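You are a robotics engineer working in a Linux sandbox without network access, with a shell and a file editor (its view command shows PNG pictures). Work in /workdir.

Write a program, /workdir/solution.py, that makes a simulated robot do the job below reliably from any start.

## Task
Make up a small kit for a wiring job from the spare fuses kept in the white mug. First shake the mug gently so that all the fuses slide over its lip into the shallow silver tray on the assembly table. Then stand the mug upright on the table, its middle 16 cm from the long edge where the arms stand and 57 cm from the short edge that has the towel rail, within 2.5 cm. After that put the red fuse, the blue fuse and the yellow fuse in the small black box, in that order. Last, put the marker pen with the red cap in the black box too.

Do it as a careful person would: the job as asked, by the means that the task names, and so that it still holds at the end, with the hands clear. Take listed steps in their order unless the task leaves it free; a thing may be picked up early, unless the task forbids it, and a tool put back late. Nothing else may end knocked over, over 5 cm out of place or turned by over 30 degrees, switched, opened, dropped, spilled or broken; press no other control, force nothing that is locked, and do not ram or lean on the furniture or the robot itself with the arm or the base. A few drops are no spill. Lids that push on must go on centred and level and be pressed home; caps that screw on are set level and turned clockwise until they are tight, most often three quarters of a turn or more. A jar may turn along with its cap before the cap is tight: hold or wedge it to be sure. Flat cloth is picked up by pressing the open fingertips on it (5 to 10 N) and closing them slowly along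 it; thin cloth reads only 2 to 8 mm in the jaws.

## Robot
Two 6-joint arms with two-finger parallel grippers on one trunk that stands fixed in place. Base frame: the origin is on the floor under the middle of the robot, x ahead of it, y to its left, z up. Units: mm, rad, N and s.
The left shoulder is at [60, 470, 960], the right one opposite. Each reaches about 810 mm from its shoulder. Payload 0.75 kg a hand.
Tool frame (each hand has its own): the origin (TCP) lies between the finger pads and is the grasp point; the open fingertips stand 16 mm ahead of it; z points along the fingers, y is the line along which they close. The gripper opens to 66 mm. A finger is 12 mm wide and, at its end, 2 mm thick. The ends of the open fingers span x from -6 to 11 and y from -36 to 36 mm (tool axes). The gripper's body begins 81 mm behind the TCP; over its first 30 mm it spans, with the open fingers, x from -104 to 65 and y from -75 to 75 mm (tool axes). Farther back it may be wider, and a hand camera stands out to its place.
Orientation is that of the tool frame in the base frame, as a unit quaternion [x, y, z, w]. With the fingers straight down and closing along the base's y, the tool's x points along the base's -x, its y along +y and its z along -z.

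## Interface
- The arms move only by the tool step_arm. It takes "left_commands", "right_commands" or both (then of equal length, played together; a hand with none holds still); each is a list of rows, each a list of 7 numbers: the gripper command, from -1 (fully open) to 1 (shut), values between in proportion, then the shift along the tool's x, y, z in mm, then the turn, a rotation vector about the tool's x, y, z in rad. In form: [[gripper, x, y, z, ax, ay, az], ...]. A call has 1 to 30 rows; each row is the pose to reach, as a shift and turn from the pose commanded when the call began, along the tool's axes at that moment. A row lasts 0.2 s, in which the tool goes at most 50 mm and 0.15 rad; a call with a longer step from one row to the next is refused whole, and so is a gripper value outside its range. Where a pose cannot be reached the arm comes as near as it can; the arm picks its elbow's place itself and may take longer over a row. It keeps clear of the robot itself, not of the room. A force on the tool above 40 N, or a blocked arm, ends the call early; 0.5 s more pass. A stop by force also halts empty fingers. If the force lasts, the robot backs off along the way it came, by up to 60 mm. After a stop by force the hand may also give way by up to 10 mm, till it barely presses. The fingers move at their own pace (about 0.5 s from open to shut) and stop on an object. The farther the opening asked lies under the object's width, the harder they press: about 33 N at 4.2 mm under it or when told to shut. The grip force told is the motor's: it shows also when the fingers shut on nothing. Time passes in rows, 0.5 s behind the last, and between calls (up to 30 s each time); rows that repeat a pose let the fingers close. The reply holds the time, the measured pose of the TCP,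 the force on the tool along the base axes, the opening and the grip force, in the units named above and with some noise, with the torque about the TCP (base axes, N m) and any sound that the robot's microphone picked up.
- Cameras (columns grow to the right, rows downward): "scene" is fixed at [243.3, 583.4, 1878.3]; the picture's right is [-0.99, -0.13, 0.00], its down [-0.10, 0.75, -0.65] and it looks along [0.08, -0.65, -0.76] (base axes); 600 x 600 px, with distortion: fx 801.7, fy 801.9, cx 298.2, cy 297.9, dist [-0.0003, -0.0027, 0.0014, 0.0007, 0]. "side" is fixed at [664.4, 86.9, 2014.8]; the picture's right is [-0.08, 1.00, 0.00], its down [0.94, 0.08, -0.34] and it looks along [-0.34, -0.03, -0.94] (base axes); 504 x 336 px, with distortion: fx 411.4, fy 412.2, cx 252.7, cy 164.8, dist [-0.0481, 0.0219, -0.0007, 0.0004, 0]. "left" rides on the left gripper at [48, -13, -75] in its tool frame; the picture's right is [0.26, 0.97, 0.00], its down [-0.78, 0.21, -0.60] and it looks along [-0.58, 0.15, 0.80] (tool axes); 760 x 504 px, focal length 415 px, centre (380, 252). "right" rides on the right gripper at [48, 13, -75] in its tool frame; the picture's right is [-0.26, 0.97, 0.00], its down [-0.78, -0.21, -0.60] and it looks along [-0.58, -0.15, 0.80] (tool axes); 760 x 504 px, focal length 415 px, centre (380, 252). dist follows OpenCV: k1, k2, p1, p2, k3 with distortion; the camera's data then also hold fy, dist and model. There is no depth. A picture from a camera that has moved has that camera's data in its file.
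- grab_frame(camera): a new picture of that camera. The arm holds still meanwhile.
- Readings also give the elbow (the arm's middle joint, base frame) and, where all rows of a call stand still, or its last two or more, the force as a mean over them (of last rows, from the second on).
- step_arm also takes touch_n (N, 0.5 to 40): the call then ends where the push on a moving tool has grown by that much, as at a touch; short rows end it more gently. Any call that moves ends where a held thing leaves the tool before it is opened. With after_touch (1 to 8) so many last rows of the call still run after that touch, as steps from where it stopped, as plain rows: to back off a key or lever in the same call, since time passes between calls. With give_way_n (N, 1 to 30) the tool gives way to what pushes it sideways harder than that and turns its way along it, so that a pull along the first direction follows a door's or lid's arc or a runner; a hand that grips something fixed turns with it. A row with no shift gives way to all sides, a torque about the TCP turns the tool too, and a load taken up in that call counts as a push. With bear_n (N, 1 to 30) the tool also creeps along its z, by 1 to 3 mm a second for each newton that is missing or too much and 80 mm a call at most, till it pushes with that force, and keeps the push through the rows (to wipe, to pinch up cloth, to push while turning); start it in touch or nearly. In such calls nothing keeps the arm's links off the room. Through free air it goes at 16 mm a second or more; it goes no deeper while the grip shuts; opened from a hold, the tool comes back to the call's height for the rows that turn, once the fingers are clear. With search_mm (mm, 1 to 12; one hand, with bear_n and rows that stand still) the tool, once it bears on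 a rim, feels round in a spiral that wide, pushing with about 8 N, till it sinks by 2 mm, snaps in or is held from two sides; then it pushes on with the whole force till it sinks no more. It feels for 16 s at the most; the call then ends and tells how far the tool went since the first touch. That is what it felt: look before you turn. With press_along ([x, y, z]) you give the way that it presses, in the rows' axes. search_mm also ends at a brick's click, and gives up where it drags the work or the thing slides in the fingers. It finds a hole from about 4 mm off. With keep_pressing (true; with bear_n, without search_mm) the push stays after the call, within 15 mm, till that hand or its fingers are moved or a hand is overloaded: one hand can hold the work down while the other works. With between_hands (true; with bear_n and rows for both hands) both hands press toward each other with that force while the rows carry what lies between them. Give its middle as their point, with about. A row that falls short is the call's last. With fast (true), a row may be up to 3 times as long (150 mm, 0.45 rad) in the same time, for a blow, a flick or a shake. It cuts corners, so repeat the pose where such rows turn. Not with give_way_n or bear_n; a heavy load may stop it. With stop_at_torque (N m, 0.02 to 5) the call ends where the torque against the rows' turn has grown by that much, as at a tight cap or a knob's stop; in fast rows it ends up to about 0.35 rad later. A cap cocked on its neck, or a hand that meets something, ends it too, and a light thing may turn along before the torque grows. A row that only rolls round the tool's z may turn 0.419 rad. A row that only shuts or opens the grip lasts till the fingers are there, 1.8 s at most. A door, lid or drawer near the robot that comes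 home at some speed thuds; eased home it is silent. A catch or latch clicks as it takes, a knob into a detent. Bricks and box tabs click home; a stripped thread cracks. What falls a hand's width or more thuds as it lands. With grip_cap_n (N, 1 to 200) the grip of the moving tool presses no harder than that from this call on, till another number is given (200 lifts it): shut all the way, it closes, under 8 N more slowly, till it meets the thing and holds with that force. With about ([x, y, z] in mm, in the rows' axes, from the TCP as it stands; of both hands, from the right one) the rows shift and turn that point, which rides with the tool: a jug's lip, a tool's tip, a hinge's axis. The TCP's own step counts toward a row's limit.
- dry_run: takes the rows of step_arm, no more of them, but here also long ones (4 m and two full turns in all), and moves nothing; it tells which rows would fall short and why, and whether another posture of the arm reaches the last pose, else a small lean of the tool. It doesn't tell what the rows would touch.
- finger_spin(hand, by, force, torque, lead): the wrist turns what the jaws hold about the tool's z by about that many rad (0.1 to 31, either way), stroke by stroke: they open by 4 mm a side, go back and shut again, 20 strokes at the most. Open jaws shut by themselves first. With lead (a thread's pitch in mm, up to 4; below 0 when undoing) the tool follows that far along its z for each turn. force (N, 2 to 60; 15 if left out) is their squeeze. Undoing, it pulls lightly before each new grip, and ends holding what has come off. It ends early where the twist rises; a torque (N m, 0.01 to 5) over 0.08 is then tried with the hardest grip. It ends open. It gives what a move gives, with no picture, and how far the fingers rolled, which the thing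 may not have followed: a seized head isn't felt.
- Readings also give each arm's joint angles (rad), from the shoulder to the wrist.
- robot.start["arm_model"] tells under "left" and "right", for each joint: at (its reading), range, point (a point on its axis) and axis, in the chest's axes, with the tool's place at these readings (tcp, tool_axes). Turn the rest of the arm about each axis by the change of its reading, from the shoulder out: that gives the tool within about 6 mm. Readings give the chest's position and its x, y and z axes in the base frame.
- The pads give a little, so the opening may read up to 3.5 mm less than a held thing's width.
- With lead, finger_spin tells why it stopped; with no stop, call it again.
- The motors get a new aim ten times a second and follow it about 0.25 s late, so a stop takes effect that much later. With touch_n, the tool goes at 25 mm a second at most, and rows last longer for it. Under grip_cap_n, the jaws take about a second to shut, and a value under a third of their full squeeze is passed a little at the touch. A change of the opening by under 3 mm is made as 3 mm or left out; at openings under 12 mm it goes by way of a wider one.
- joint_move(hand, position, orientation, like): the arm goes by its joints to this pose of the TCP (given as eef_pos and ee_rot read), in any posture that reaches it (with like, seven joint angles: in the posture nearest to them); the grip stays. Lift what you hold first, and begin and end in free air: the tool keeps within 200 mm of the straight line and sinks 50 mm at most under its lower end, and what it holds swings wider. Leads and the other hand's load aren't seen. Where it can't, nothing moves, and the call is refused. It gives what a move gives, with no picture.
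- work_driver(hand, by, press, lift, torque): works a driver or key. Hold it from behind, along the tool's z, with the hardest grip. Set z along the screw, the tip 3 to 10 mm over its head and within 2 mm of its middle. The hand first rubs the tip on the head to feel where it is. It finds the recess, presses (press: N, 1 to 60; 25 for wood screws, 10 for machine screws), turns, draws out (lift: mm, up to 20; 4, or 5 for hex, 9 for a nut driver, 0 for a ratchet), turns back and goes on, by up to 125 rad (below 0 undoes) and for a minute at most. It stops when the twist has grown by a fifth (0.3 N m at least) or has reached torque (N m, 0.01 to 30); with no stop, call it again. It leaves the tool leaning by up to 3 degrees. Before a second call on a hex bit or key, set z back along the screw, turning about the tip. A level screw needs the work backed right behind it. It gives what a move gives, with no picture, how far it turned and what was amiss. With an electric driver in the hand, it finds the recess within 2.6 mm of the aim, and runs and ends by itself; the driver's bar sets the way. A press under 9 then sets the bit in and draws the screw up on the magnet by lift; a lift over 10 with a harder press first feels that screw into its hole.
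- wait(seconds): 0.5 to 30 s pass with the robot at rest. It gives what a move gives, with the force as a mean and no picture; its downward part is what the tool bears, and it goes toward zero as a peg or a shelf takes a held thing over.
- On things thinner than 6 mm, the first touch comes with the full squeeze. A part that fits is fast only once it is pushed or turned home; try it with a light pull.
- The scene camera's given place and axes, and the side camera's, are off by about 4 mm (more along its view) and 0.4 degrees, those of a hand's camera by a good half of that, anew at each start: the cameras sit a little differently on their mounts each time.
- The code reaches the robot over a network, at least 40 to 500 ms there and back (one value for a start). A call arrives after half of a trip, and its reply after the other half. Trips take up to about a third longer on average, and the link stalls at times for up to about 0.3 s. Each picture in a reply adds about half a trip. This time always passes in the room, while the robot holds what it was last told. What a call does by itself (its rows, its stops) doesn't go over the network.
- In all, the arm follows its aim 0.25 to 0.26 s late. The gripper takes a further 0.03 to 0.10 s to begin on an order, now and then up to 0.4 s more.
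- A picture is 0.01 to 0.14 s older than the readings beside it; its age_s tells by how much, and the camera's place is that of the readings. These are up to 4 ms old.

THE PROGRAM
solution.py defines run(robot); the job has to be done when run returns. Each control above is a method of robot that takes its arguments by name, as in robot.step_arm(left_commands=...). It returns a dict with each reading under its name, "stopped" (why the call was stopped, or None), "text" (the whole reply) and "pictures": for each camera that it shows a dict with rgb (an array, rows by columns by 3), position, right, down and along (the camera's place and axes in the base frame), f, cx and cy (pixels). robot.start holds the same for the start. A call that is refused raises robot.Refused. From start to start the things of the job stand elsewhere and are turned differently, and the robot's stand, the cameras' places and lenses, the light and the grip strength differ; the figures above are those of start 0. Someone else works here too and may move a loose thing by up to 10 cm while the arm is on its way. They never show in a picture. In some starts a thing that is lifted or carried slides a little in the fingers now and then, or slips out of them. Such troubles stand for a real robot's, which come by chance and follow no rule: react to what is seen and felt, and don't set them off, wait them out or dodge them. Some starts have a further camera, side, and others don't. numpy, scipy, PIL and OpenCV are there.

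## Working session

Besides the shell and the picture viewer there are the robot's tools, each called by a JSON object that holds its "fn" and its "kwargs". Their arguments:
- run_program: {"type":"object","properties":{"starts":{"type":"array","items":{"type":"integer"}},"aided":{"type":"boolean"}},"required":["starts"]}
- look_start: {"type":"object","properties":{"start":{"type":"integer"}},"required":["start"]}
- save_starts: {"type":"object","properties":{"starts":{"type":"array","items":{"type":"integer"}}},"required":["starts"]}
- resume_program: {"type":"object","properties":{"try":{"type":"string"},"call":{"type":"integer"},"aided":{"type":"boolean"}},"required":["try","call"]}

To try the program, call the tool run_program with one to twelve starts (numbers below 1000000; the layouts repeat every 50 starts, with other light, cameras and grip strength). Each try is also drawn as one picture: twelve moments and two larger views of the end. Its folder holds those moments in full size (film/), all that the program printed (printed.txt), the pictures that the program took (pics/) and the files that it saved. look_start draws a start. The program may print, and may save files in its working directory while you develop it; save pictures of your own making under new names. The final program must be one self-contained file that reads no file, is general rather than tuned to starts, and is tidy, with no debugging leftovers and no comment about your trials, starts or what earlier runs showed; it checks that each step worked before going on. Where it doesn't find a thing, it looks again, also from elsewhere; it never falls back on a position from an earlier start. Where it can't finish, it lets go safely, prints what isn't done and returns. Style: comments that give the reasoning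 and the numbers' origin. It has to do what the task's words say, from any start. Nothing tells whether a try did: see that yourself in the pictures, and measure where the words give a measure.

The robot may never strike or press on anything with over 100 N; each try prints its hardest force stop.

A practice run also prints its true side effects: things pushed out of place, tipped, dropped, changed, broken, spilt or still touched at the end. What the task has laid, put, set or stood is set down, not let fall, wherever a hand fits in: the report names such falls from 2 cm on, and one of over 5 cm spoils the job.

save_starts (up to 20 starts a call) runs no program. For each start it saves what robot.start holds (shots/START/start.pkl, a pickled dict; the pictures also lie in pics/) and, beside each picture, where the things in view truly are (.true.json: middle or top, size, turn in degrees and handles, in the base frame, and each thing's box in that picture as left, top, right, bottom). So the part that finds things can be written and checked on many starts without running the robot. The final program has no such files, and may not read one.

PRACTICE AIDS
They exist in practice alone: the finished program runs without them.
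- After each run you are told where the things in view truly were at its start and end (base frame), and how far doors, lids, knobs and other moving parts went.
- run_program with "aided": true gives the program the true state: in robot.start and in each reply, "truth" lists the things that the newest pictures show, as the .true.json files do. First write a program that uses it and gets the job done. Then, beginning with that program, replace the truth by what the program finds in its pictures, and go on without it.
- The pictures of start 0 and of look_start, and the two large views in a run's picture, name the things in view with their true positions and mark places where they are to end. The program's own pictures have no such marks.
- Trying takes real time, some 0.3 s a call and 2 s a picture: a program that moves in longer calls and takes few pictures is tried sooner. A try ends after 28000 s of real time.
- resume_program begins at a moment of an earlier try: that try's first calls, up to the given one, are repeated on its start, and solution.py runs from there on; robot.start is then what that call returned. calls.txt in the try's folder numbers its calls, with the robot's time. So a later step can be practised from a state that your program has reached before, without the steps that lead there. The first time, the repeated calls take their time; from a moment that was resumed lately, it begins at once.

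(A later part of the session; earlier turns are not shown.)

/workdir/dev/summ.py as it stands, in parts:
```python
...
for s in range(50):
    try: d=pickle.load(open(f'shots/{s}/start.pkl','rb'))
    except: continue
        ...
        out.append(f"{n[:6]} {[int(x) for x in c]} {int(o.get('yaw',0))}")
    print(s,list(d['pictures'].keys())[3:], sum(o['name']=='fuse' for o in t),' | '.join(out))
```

```bash
cd /workdir; cat > dev/mont.py <<'E'
import pickle,sys,numpy as np,cv2
def mont(ims,cols):
    h=max(i.shape[0] for i in ims); w=max(i.shape[1] for i in ims)
    rows=(len(ims)+cols-1)//cols
    o=np.zeros((rows*h,cols*w,3),np.uint8)
    for k,i in enumerate(ims):
        o[k//cols*h:k//cols*h+i.shape[0],k%cols*w:k%cols*w+i.shape[1]]=i
    return o
if __name__=='__main__':
    cam=sys.argv[1]; ss=[int(x) for x in sys.argv[2].split(',')]; cols=int(sys.argv[3]); sc=float(sys.argv[4])
    ims=[]
    for s in ss:
        d=pickle.load(open(f'shots/{s}/start.pkl','rb'))
        im=np.ascontiguousarray(d['pictures'][cam]['rgb'][...,::-1])
        im=cv2.resize(im,None,fx=sc,fy=sc,interpolation=cv2.INTER_AREA if sc<1 else cv2.INTER_CUBIC)
        cv2.putText(im,str(s),(5,20),0,0.7,(0,255,255),2)
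        ims.append(im)
    cv2.imwrite(sys.argv[5],mont(ims,cols))
E
mkdir -p v; python3 dev/mont.py scene 1,2,3,4,5,6,7,8,9 3 1 v/a.png; python3 dev/mont.py right 1,2,3,4,5,6 2 1 v/b.png
python3 - <<'E'
import pickle,numpy as np
np.set_printoptions(precision=2,suppress=True,linewidth=200)
for s in range(0,50,3):
    d=pickle.load(open(f'/workdir/shots/{s}/start.pkl','rb'))
    p=d['pictures']['scene'];q=d['pictures']['side']
    print(s,p['position'],p['along'],p['f'],p['rgb'].shape,q['position'],q['along'],q['f'],d['left_eef_pos'],d['right_eef_pos'],d['chest position'],d['pictures']['left']['f'])
E
```

```text
0 [ 243.3  583.4 1878.3] [ 0.08 -0.65 -0.76] 801.7 (600, 600, 3) [ 664.4   86.9 2014.8] [-0.34 -0.03 -0.94] 411.4 [301.0, 470.2, 1193.4] [261.7, -126.3, 1195.7] [0.0, -0.2, 960.1] 414.9
3 [ 620.   241.2 1787.2] [-0.36 -0.36 -0.86] 658.6 (600, 600, 3) [ 579.5 -259.1 2267.3] [-0.17  0.17 -0.97] 432.6 [301.7, 187.3, 1197.5] [300.2, -470.2, 1158.4] [-0.3, 0.0, 960.0] 414.9
6 [ 749.5  221.6 1712.1] [-0.52 -0.36 -0.78] 670.9 (600, 600, 3) [ 573.7   13.8 2267. ] [-0.23 -0.09 -0.97] 432.6 [299.5, 189.8, 1197.0] [300.7, -470.4, 1158.0] [-0.1, 0.1, 960.1] 414.9
9 [ 522.7  -26.6 1933.7] [-0.29 -0.1  -0.95] 567.1 (600, 600, 3) [ -54.2 -402.6 2262.6] [ 0.28  0.3  -0.91] 432.6 [283.7, 212.0, 1197.7] [300.1, -470.1, 1158.4] [-0.0, -0.0, 959.8] 414.9
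12 [ 624.9  311.1 1756.8] [-0.4  -0.41 -0.82] 690.8 (600, 600, 3) [ 306.1 -248.4 2320.1] [-0.04  0.15 -0.99] 432.6 [269.5, 230.5, 1197.8] [300.3, -470.3, 1158.3] [-0.1, -0.1, 960.0] 414.9
15 [ 616.2  271.4 1774.2] [-0.35 -0.4  -0.85] 742.6 (600, 600, 3) [ 406.  -151.2 2311. ] [-0.08  0.06 -1.  ] 432.6 [250.7, 146.2, 1197.0] [300.3, -470.1, 1158.4] [-0.0, -0.1, 960.1] 414.9
18 [ 923.8   18.8 1939.5] [-0.55 -0.02 -0.83] 483.0 (600, 600, 3) [ 266.5 -177.1 2113.4] [ 0.12  0.04 -0.99] 432.6 [300.2, 470.1, 1158.1] [300.3, -469.5, 1158.3] [-0.0, -0.2, 959.9] 414.9
21 [ 513.1 -509.5 1867.5] [-0.22  0.49 -0.84] 594.4 (600, 600, 3) [ 445.7  167.6 2025.3] [-0.12 -0.2  -0.97] 432.6 [299.9, 470.4, 1158.5] [300.4, -469.8, 1158.9] [-0.1, -0.0, 959.9] 414.9
24 [ 518.9  394.7 1750.5] [-0.29 -0.5  -0.82] 687.8 (600, 600, 3) [ 293.2 -166.2 1982.6] [-0.01  0.11 -0.99] 325.8 [252.7, 142.4, 1196.7] [300.4, -470.7, 1158.0] [-0.1, 0.2, 959.9] 414.9
27 [ 646.2  267.6 1835.7] [-0.36 -0.29 -0.89] 798.1 (600, 600, 3) [ 563.9 -154.6 2310.3] [-0.16  0.15 -0.98] 432.6 [286.6, 304.7, 1198.6] [300.7, -470.1, 1158.6] [0.1, -0.1, 959.9] 414.9
30 [ 421.4   69.7 1931.9] [-0.1  -0.06 -0.99] 675.9 (600, 600, 3) [  89.  -444.1 2248.5] [ 0.24  0.36 -0.9 ] 432.6 [260.9, 128.0, 1196.4] [300.9, -470.4, 1158.4] [-0.1, 0.0, 960.1] 414.9
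33 [ 853.5   19.2 1874.8] [-0.57 -0.01 -0.82] 450.8 (600, 600, 3) [ 222.   -10.1 2062.5] [ 0.11 -0.03 -0.99] 432.6 [300.5, 469.8, 1157.9] [300.5, -470.2, 1158.4] [0.0, 0.1, 959.9] 414.9
36 [ 422.2  385.8 1792.4] [-0.19 -0.51 -0.84] 627.8 (600, 600, 3) [ 352.7 -154.3 2332. ] [-0.02  0.11 -0.99] 412.6 [282.3, 214.1, 1197.8] [300.5, -469.9, 1158.7] [-0.1, -0.1, 960.1] 414.9
39 [ 708.6  251.5 1691.5] [-0.46 -0.45 -0.77] 670.9 (600, 600, 3) [ 393.4 -268.2 1940.3] [-0.02  0.22 -0.97] 289.5 [260.3, 128.6, 1197.5] [300.3, -470.3, 1158.2] [0.0, 0.0, 960.2] 414.9
42 [ 919.8 -154.6 1888.1] [-0.55  0.11 -0.83] 481.6 (600, 600, 3) [ 197.3 -136.8 2077.9] [ 0.13  0.01 -0.99] 432.6 [300.7, 470.4, 1158.0] [300.3, -470.4, 1158.5] [0.1, 0.1, 959.9] 414.9
45 [ 373.4  110.7 1935.2] [-0.1  -0.09 -0.99] 773.0 (600, 600, 3) [ -29.6 -294.4 2270.5] [ 0.27  0.24 -0.93] 432.6 [307.2, 284.6, 1197.7] [300.6, -469.8, 1158.0] [-0.0, 0.1, 960.0] 414.9
48 [ 666.9  148.4 1808. ] [-0.42 -0.25 -0.87] 724.4 (600, 600, 3) [ 357.1 -414.4 2274.6] [-0.06  0.27 -0.96] 432.6 [298.3, 191.9, 1197.4] [300.6, -469.8, 1158.3] [-0.0, -0.2, 960.1] 414.9
```

View /workdir/v/a.png

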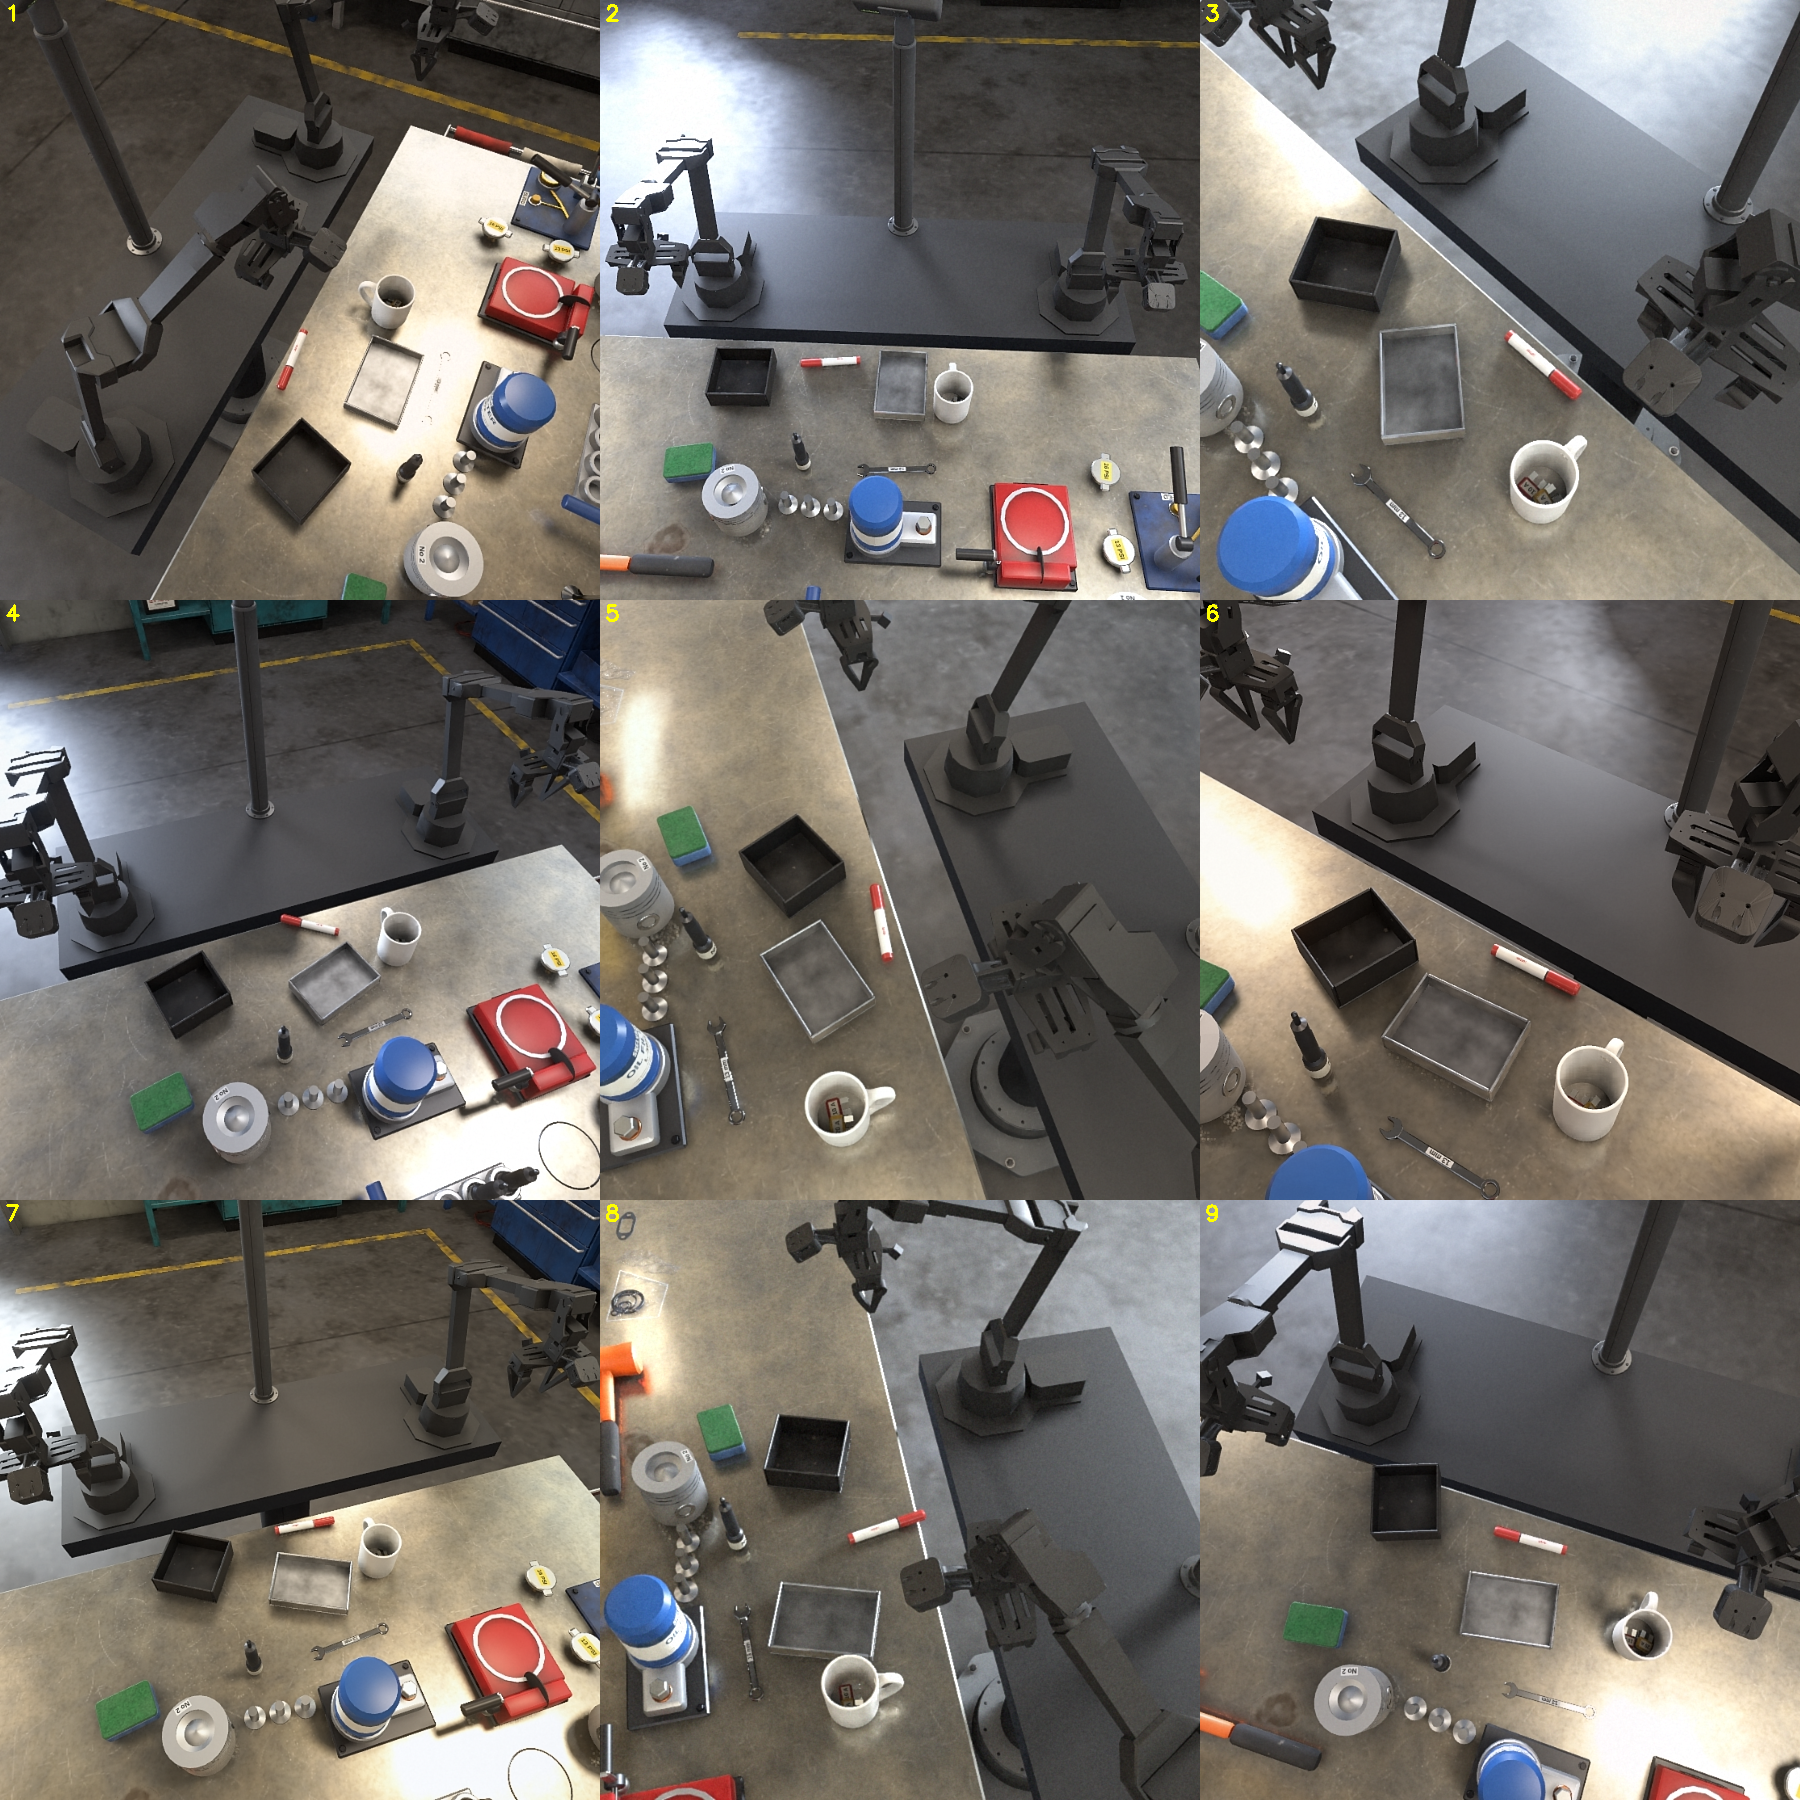

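View /workdir/v/b.png

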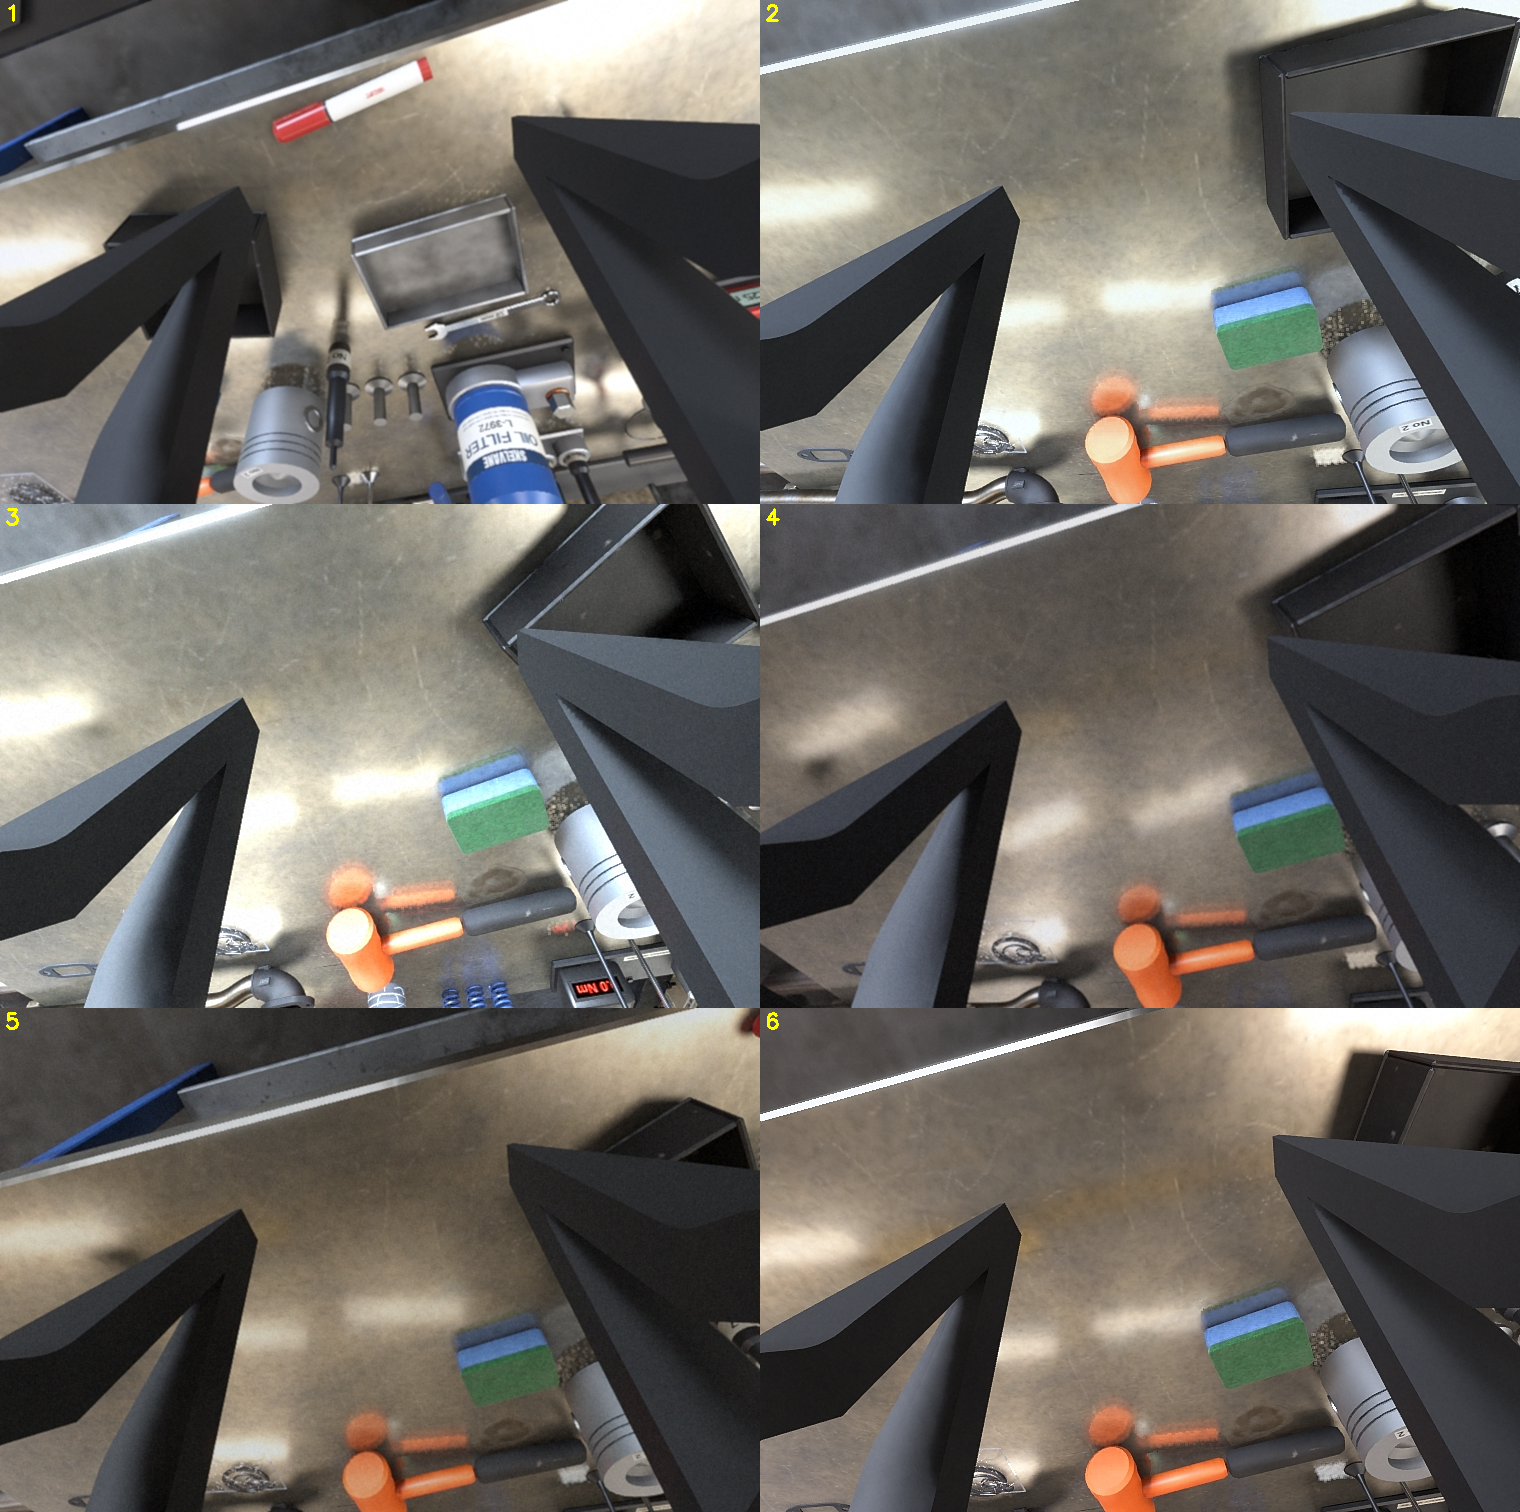

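```bash
cd /workdir; python3 dev/mont.py side 1,2,3,4,5,6,7,8,9,10,11,12 3 1 v/a.png; python3 dev/mont.py left 1,2,3,5,9,12 2 1 v/b.png
python3 - <<'E'
import json
for s in range(0,50):
    t=json.load(open(f'/workdir/shots/{s}/pics/000_scene.true.json'))['things']
    m=[o for o in t if o['name']=='mug'][0]
    print(s,[( [int(a-b) for a,b in zip(o['centre'],m['centre'])],o['size'],o['yaw'],o['tilt']) for o in t if o['name']=='fuse'])
E
```

```text
0 [([20, -12, -36], [29.0, 32.0, 8.0], -90.0, 0), ([20, 15, -24], [29.0, 32.0, 8.0], -98.0, 20)]
1 [([20, -12, -36], [29.0, 32.0, 8.0], -90.0, 0), ([20, 15, -24], [29.0, 32.0, 8.0], -98.0, 20)]
2 [([20, -12, -36], [29.0, 32.0, 8.0], -90.0, 0), ([20, 15, -24], [29.0, 32.0, 8.0], -98.0, 20)]
3 [([20, -12, -36], [29.0, 32.0, 8.0], -90.0, 0), ([20, 13, -31], [29.0, 32.0, 8.0], -90.0, 20), ([20, 15, -24], [29.0, 32.0, 8.0], -98.0, 20)]
4 [([20, -12, -36], [29.0, 32.0, 8.0], -90.0, 0), ([20, 15, -24], [29.0, 32.0, 8.0], -98.0, 20)]
5 [([20, -12, -36], [29.0, 32.0, 8.0], -90.0, 0), ([20, 13, -31], [29.0, 32.0, 8.0], -90.0, 20), ([20, 15, -24], [29.0, 32.0, 8.0], -98.0, 20)]
6 [([20, -12, -36], [29.0, 32.0, 8.0], -90.0, 0), ([20, 13, -31], [29.0, 32.0, 8.0], -90.0, 20), ([20, 15, -24], [29.0, 32.0, 8.0], -98.0, 20)]
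7 [([20, -12, -36], [29.0, 32.0, 8.0], -90.0, 0), ([20, 15, -24], [29.0, 32.0, 8.0], -98.0, 20)]
8 [([20, -12, -36], [29.0, 32.0, 8.0], -90.0, 0), ([20, 13, -31], [29.0, 32.0, 8.0], -90.0, 20), ([20, 15, -24], [29.0, 32.0, 8.0], -98.0, 20)]
9 [([20, -12, -36], [29.0, 32.0, 8.0], -90.0, 0), ([20, 13, -31], [29.0, 32.0, 8.0], -90.0, 20), ([20, 15, -24], [29.0, 32.0, 8.0], -98.0, 20)]
10 [([20, -12, -36], [29.0, 32.0, 8.0], -90.0, 0), ([20, 13, -31], [29.0, 32.0, 8.0], -90.0, 20), ([20, 15, -24], [29.0, 32.0, 8.0], -98.0, 20)]
11 [([20, -12, -36], [29.0, 32.0, 8.0], -90.0, 0), ([20, 13, -31], [29.0, 32.0, 8.0], -90.0, 20), ([20, 15, -24], [29.0, 32.0, 8.0], -98.0, 20)]
12 [([20, -12, -36], [29.0, 32.0, 8.0], -90.0, 0), ([20, 13, -31], [29.0, 32.0, 8.0], -90.0, 20), ([20, 15, -24], [29.0, 32.0, 8.0], -98.0, 20)]
13 [([20, -12, -36], [29.0, 32.0, 8.0], -90.0, 0), ([20, 13, -31], [29.0, 32.0, 8.0], -90.0, 20), ([20, 15, -24], [29.0, 32.0, 8.0], -98.0, 20)]
14 [([20, -12, -36], [29.0, 32.0, 8.0], -90.0, 0), ([20, 13, -31], [29.0, 32.0, 8.0], -90.0, 20), ([20, 15, -24], [29.0, 32.0, 8.0], -98.0, 20)]
15 [([20, -12, -36], [29.0, 32.0, 8.0], -90.0, 0), ([20, 13, -31], [29.0, 32.0, 8.0], -90.0, 20), ([20, 15, -24], [29.0, 32.0, 8.0], -98.0, 20)]
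16 [([20, -12, -36], [29.0, 32.0, 8.0], -90.0, 0), ([20, 13, -31], [29.0, 32.0, 8.0], -90.0, 20), ([20, 15, -24], [29.0, 32.0, 8.0], -98.0, 20)]
17 [([20, -12, -36], [29.0, 32.0, 8.0], -90.0, 0), ([20, 15, -24], [29.0, 32.0, 8.0], -98.0, 20)]
18 [([20, -12, -36], [29.0, 32.0, 8.0], -90.0, 0), ([20, 13, -31], [29.0, 32.0, 8.0], -90.0, 20), ([20, 15, -24], [29.0, 32.0, 8.0], -98.0, 20)]
19 [([20, -12, -36], [29.0, 32.0, 8.0], -90.0, 0), ([20, 13, -31], [29.0, 32.0, 8.0], -90.0, 20), ([20, 15, -24], [29.0, 32.0, 8.0], -98.0, 20)]
20 [([20, -12, -36], [29.0, 32.0, 8.0], -90.0, 0), ([20, 13, -31], [29.0, 32.0, 8.0], -90.0, 20), ([20, 15, -24], [29.0, 32.0, 8.0], -98.0, 20)]
21 [([20, -12, -36], [29.0, 32.0, 8.0], -90.0, 0), ([20, 15, -24], [29.0, 32.0, 8.0], -98.0, 20)]
22 [([20, -12, -36], [29.0, 32.0, 8.0], -90.0, 0), ([20, 13, -31], [29.0, 32.0, 8.0], -90.0, 20), ([20, 15, -24], [29.0, 32.0, 8.0], -98.0, 20)]
23 [([20, -12, -36], [29.0, 32.0, 8.0], -90.0, 0), ([20, 15, -24], [29.0, 32.0, 8.0], -98.0, 20)]
24 [([20, -12, -36], [29.0, 32.0, 8.0], -90.0, 0), ([20, 15, -24], [29.0, 32.0, 8.0], -98.0, 20)]
25 [([20, -12, -36], [29.0, 32.0, 8.0], -90.0, 0), ([20, 15, -24], [29.0, 32.0, 8.0], -98.0, 20)]
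26 [([20, -12, -36], [29.0, 32.0, 8.0], -90.0, 0), ([20, 13, -31], [29.0, 32.0, 8.0], -90.0, 20), ([20, 15, -24], [29.0, 32.0, 8.0], -98.0, 20)]
27 [([20, -12, -36], [29.0, 32.0, 8.0], -90.0, 0), ([20, 13, -31], [29.0, 32.0, 8.0], -90.0, 20), ([20, 15, -24], [29.0, 32.0, 8.0], -98.0, 20)]
28 [([20, -12, -36], [29.0, 32.0, 8.0], -90.0, 0), ([20, 13, -31], [29.0, 32.0, 8.0], -90.0, 20), ([20, 15, -24], [29.0, 32.0, 8.0], -98.0, 20)]
29 [([20, -12, -36], [29.0, 32.0, 8.0], -90.0, 0), ([20, 15, -24], [29.0, 32.0, 8.0], -98.0, 20)]
30 [([20, -12, -36], [29.0, 32.0, 8.0], -90.0, 0), ([20, 13, -31], [29.0, 32.0, 8.0], -90.0, 20), ([20, 15, -24], [29.0, 32.0, 8.0], -98.0, 20)]
31 [([20, -12, -36], [29.0, 32.0, 8.0], -90.0, 0), ([20, 15, -24], [29.0, 32.0, 8.0], -98.0, 20)]
32 [([20, -12, -36], [29.0, 32.0, 8.0], -90.0, 0), ([20, 13, -31], [29.0, 32.0, 8.0], -90.0, 20), ([20, 15, -24], [29.0, 32.0, 8.0], -98.0, 20)]
33 [([20, -12, -36], [29.0, 32.0, 8.0], -90.0, 0), ([20, 13, -31], [29.0, 32.0, 8.0], -90.0, 20), ([20, 15, -24], [29.0, 32.0, 8.0], -98.0, 20)]
34 [([20, -12, -36], [29.0, 32.0, 8.0], -90.0, 0), ([20, 13, -31], [29.0, 32.0, 8.0], -90.0, 20), ([20, 15, -24], [29.0, 32.0, 8.0], -98.0, 20)]
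35 [([20, -12, -36], [29.0, 32.0, 8.0], -90.0, 0), ([20, 15, -24], [29.0, 32.0, 8.0], -98.0, 20)]
36 [([20, -12, -36], [29.0, 32.0, 8.0], -90.0, 0), ([20, 13, -31], [29.0, 32.0, 8.0], -90.0, 20), ([20, 15, -24], [29.0, 32.0, 8.0], -98.0, 20)]
37 [([20, -12, -36], [29.0, 32.0, 8.0], -90.0, 0), ([20, 15, -24], [29.0, 32.0, 8.0], -98.0, 20)]
38 [([20, -12, -36], [29.0, 32.0, 8.0], -90.0, 0), ([20, 13, -31], [29.0, 32.0, 8.0], -90.0, 20), ([20, 15, -24], [29.0, 32.0, 8.0], -98.0, 20)]
39 [([20, -12, -36], [29.0, 32.0, 8.0], -90.0, 0), ([20, 15, -24], [29.0, 32.0, 8.0], -98.0, 20)]
40 [([20, -12, -36], [29.0, 32.0, 8.0], -90.0, 0), ([20, 15, -24], [29.0, 32.0, 8.0], -98.0, 20)]
41 [([20, -12, -36], [29.0, 32.0, 8.0], -90.0, 0), ([20, 13, -31], [29.0, 32.0, 8.0], -90.0, 20), ([20, 15, -24], [29.0, 32.0, 8.0], -98.0, 20)]
42 [([20, -12, -36], [29.0, 32.0, 8.0], -90.0, 0), ([20, 13, -31], [29.0, 32.0, 8.0], -90.0, 20), ([20, 15, -24], [29.0, 32.0, 8.0], -98.0, 20)]
43 [([20, -12, -36], [29.0, 32.0, 8.0], -90.0, 0), ([20, 13, -31], [29.0, 32.0, 8.0], -90.0, 20), ([20, 15, -24], [29.0, 32.0, 8.0], -98.0, 20)]
44 [([20, -12, -36], [29.0, 32.0, 8.0], -90.0, 0), ([20, 13, -31], [29.0, 32.0, 8.0], -90.0, 20), ([20, 15, -24], [29.0, 32.0, 8.0], -98.0, 20)]
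45 [([20, -12, -36], [29.0, 32.0, 8.0], -90.0, 0), ([20, 13, -31], [29.0, 32.0, 8.0], -90.0, 20), ([20, 15, -24], [29.0, 32.0, 8.0], -98.0, 20)]
46 [([20, -12, -36], [29.0, 32.0, 8.0], -90.0, 0), ([20, 13, -31], [29.0, 32.0, 8.0], -90.0, 20), ([20, 15, -24], [29.0, 32.0, 8.0], -98.0, 20)]
47 [([20, -12, -36], [29.0, 32.0, 8.0], -90.0, 0), ([20, 12, -31], [29.0, 32.0, 8.0], -90.0, 20), ([20, 15, -24], [29.0, 32.0, 8.0], -98.0, 20)]
48 [([20, -12, -36], [29.0, 32.0, 8.0], -90.0, 0), ([20, 13, -31], [29.0, 32.0, 8.0], -90.0, 20), ([20, 15, -24], [29.0, 32.0, 8.0], -98.0, 20)]
49 [([20, -12, -36], [29.0, 32.0, 8.0], -90.0, 0), ([20, 13, -31], [29.0, 32.0, 8.0], -90.0, 20), ([20, 15, -24], [29.0, 32.0, 8.0], -98.0, 20)]
```

View /workdir/v/a.png

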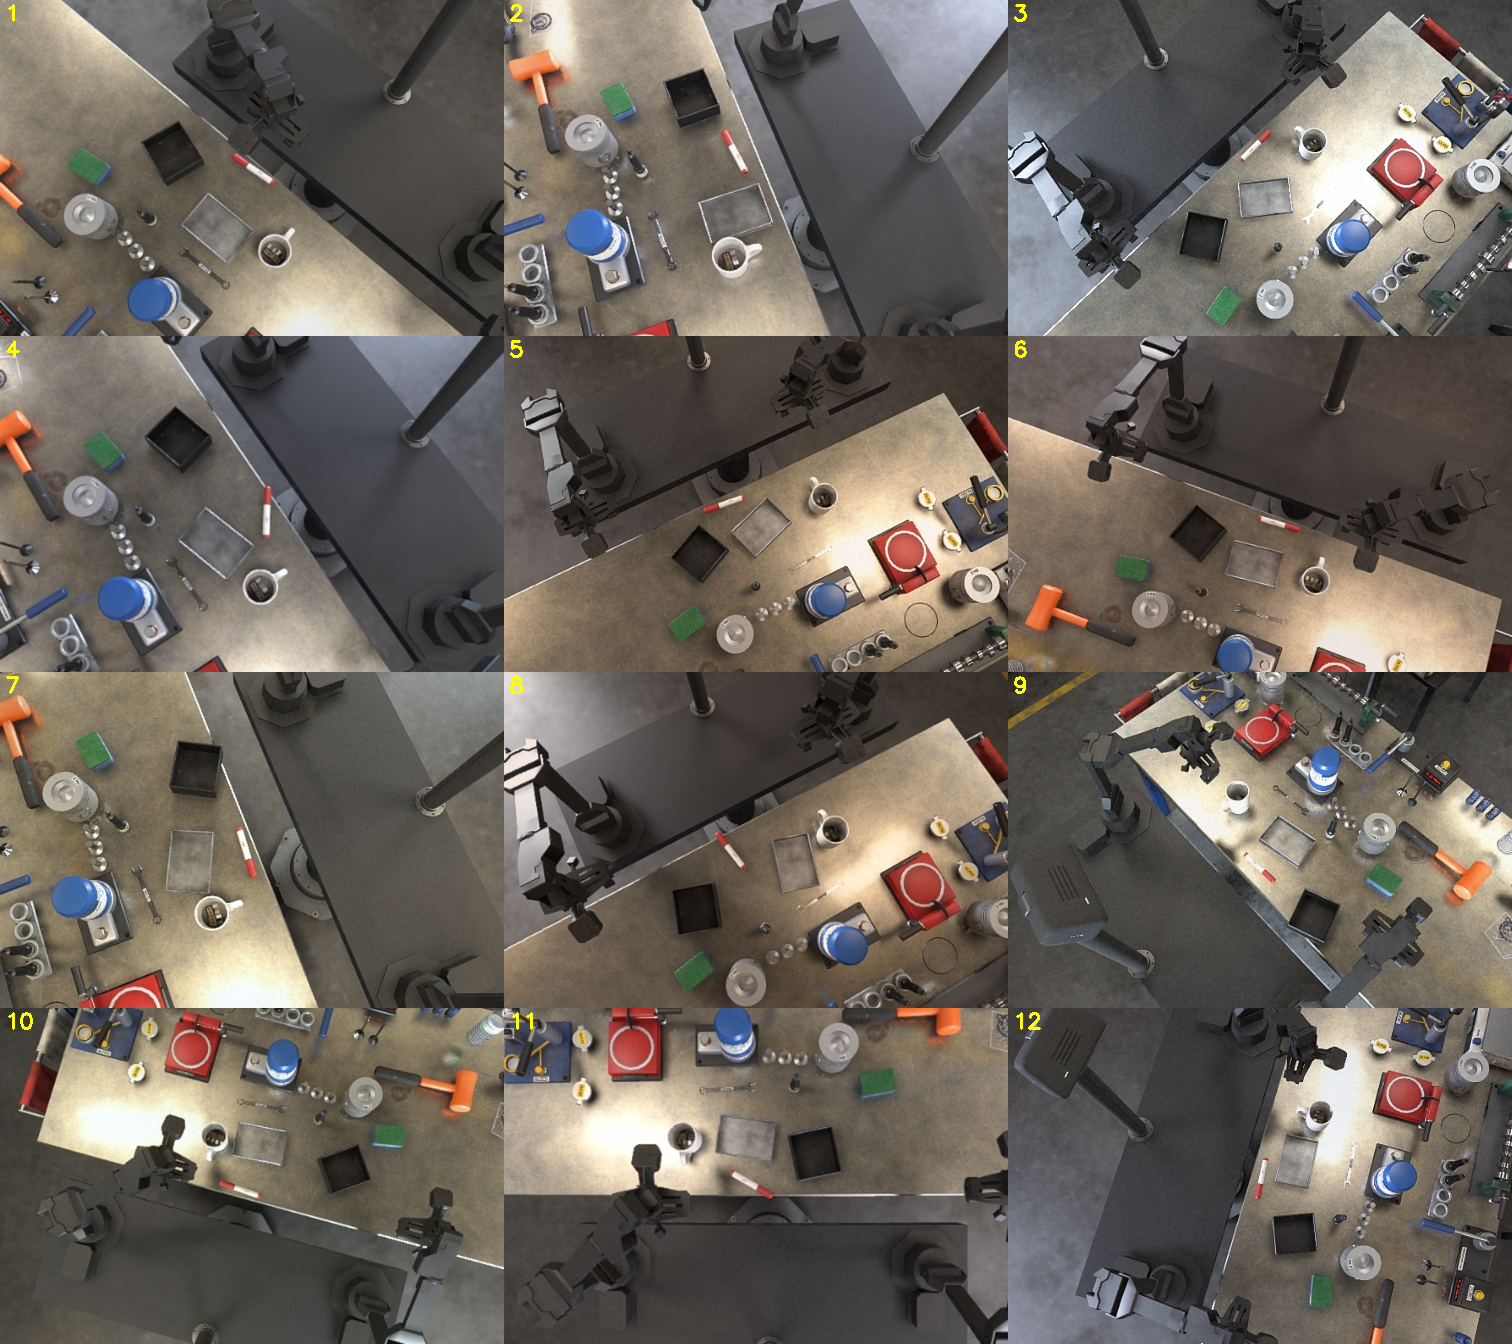

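View /workdir/v/b.png

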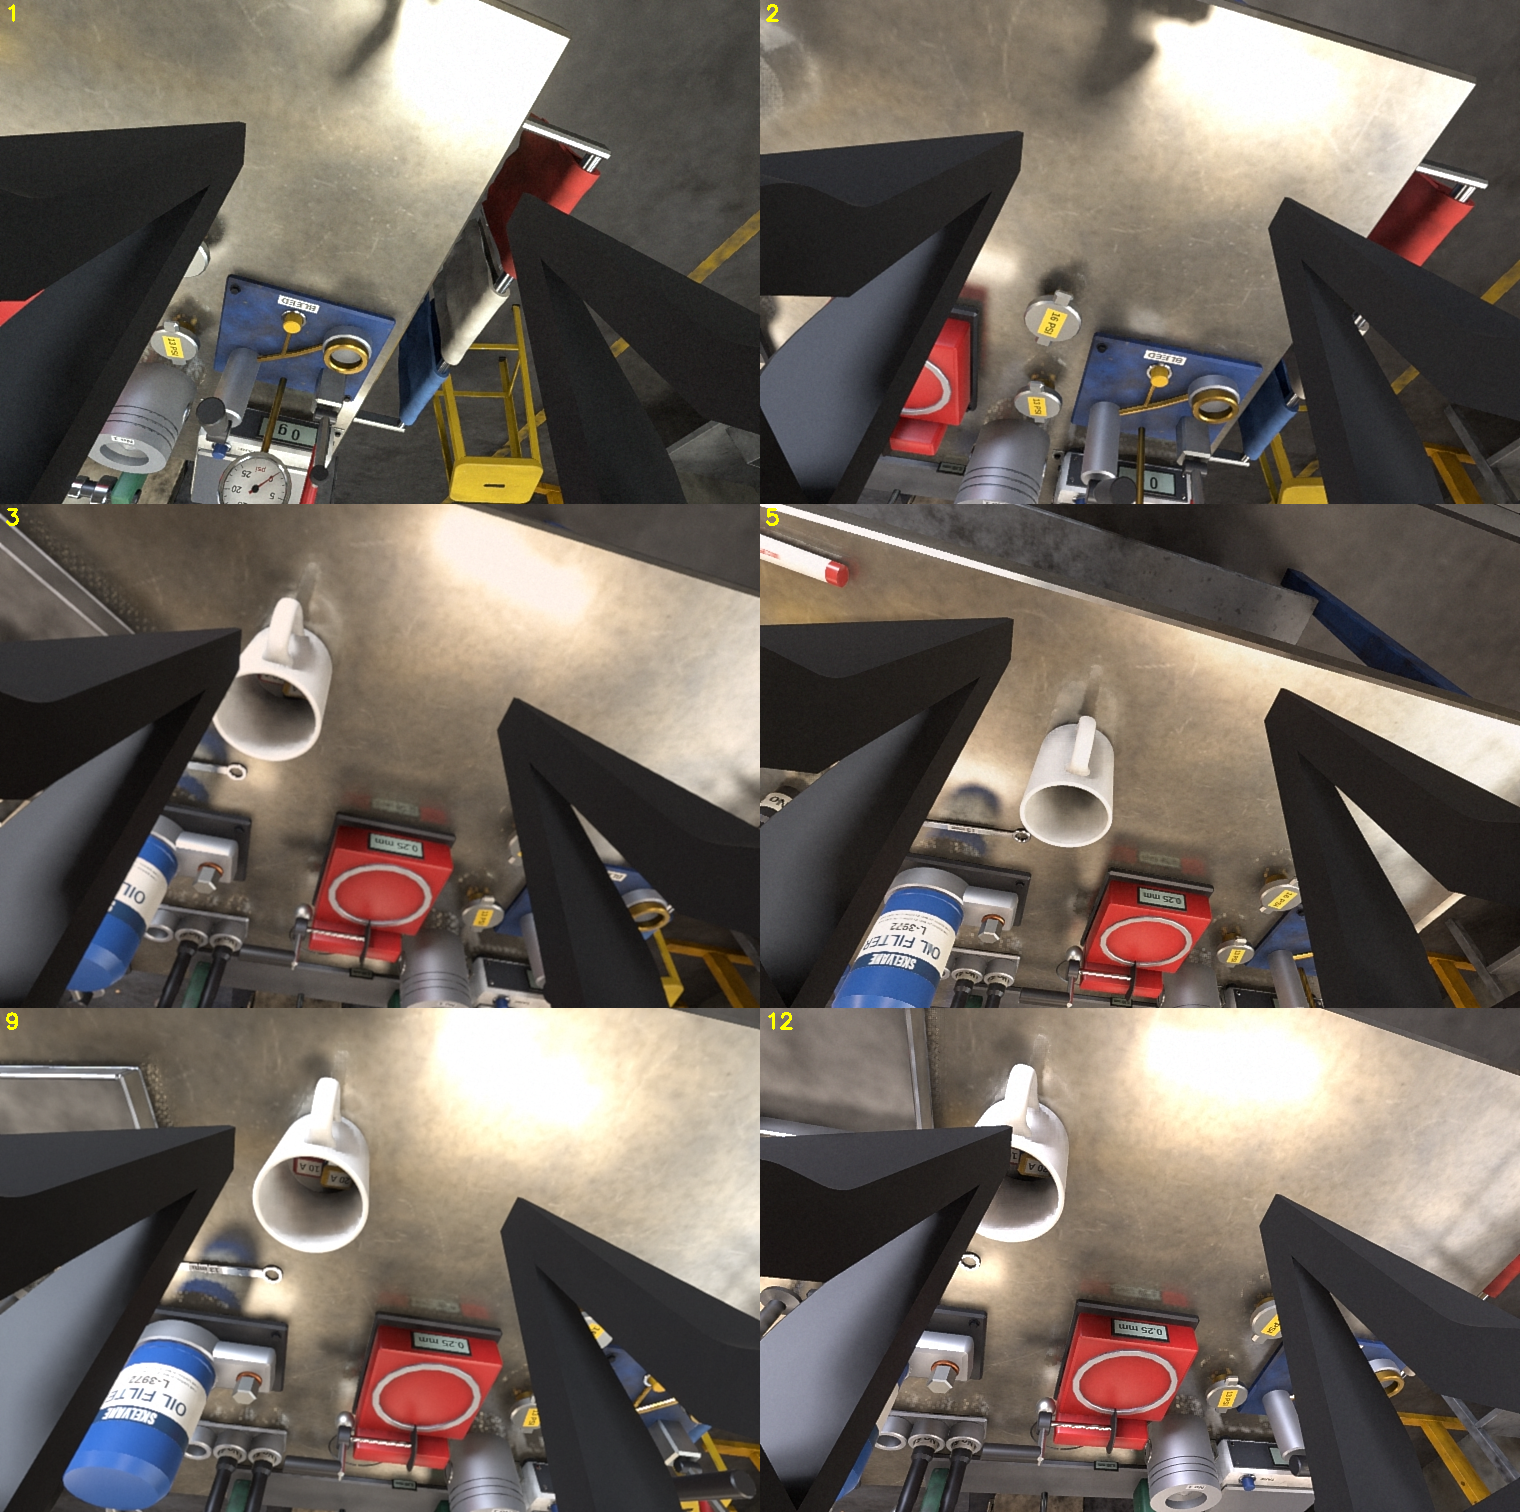

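{"fn": "look_start", "kwargs": {"start": 3}}

```text
clock: 0.0
left_eef_pos: [301.7, 187.3, 1197.5]
left_ee_rot: [-0.001, 1.0, 0.004, -0.003]
left_contact_force: [0.0, 0.5, -0.9]
left_torque: [-0.07, -0.02, 0.0]
left_width: 66.0
left_grasp_force: 0.0
left_joint angles: [0.864, 0.197, 0.0, 0.833, -0.002, 2.122, 0.864]
left_elbow: [135.8, 381.0, 1242.9]
right_eef_pos: [300.2, -470.2, 1158.4]
right_ee_rot: [0.0, 1.0, -0.001, -0.003]
right_contact_force: [-1.0, -0.1, -1.1]
right_torque: [-0.02, -0.04, 0.01]
right_width: 66.0
right_grasp_force: 0.0
right_joint angles: [0.0, -0.337, 0.0, 1.583, -0.002, 1.902, 0.0]
right_elbow: [17.0, -469.9, 1263.0]
chest position: [-0.3, 0.0, 960.0]
chest axes: [[1.0, 0.0, 0.0], [0.0, 1.0, 0.0], [0.0, 0.0, 1.0]]
pictures: runs/004_start3/pics/000_scene.png, runs/004_start3/pics/000_right.png, runs/004_start3/pics/000_left.png, runs/004_start3/pics/000_side.png
```

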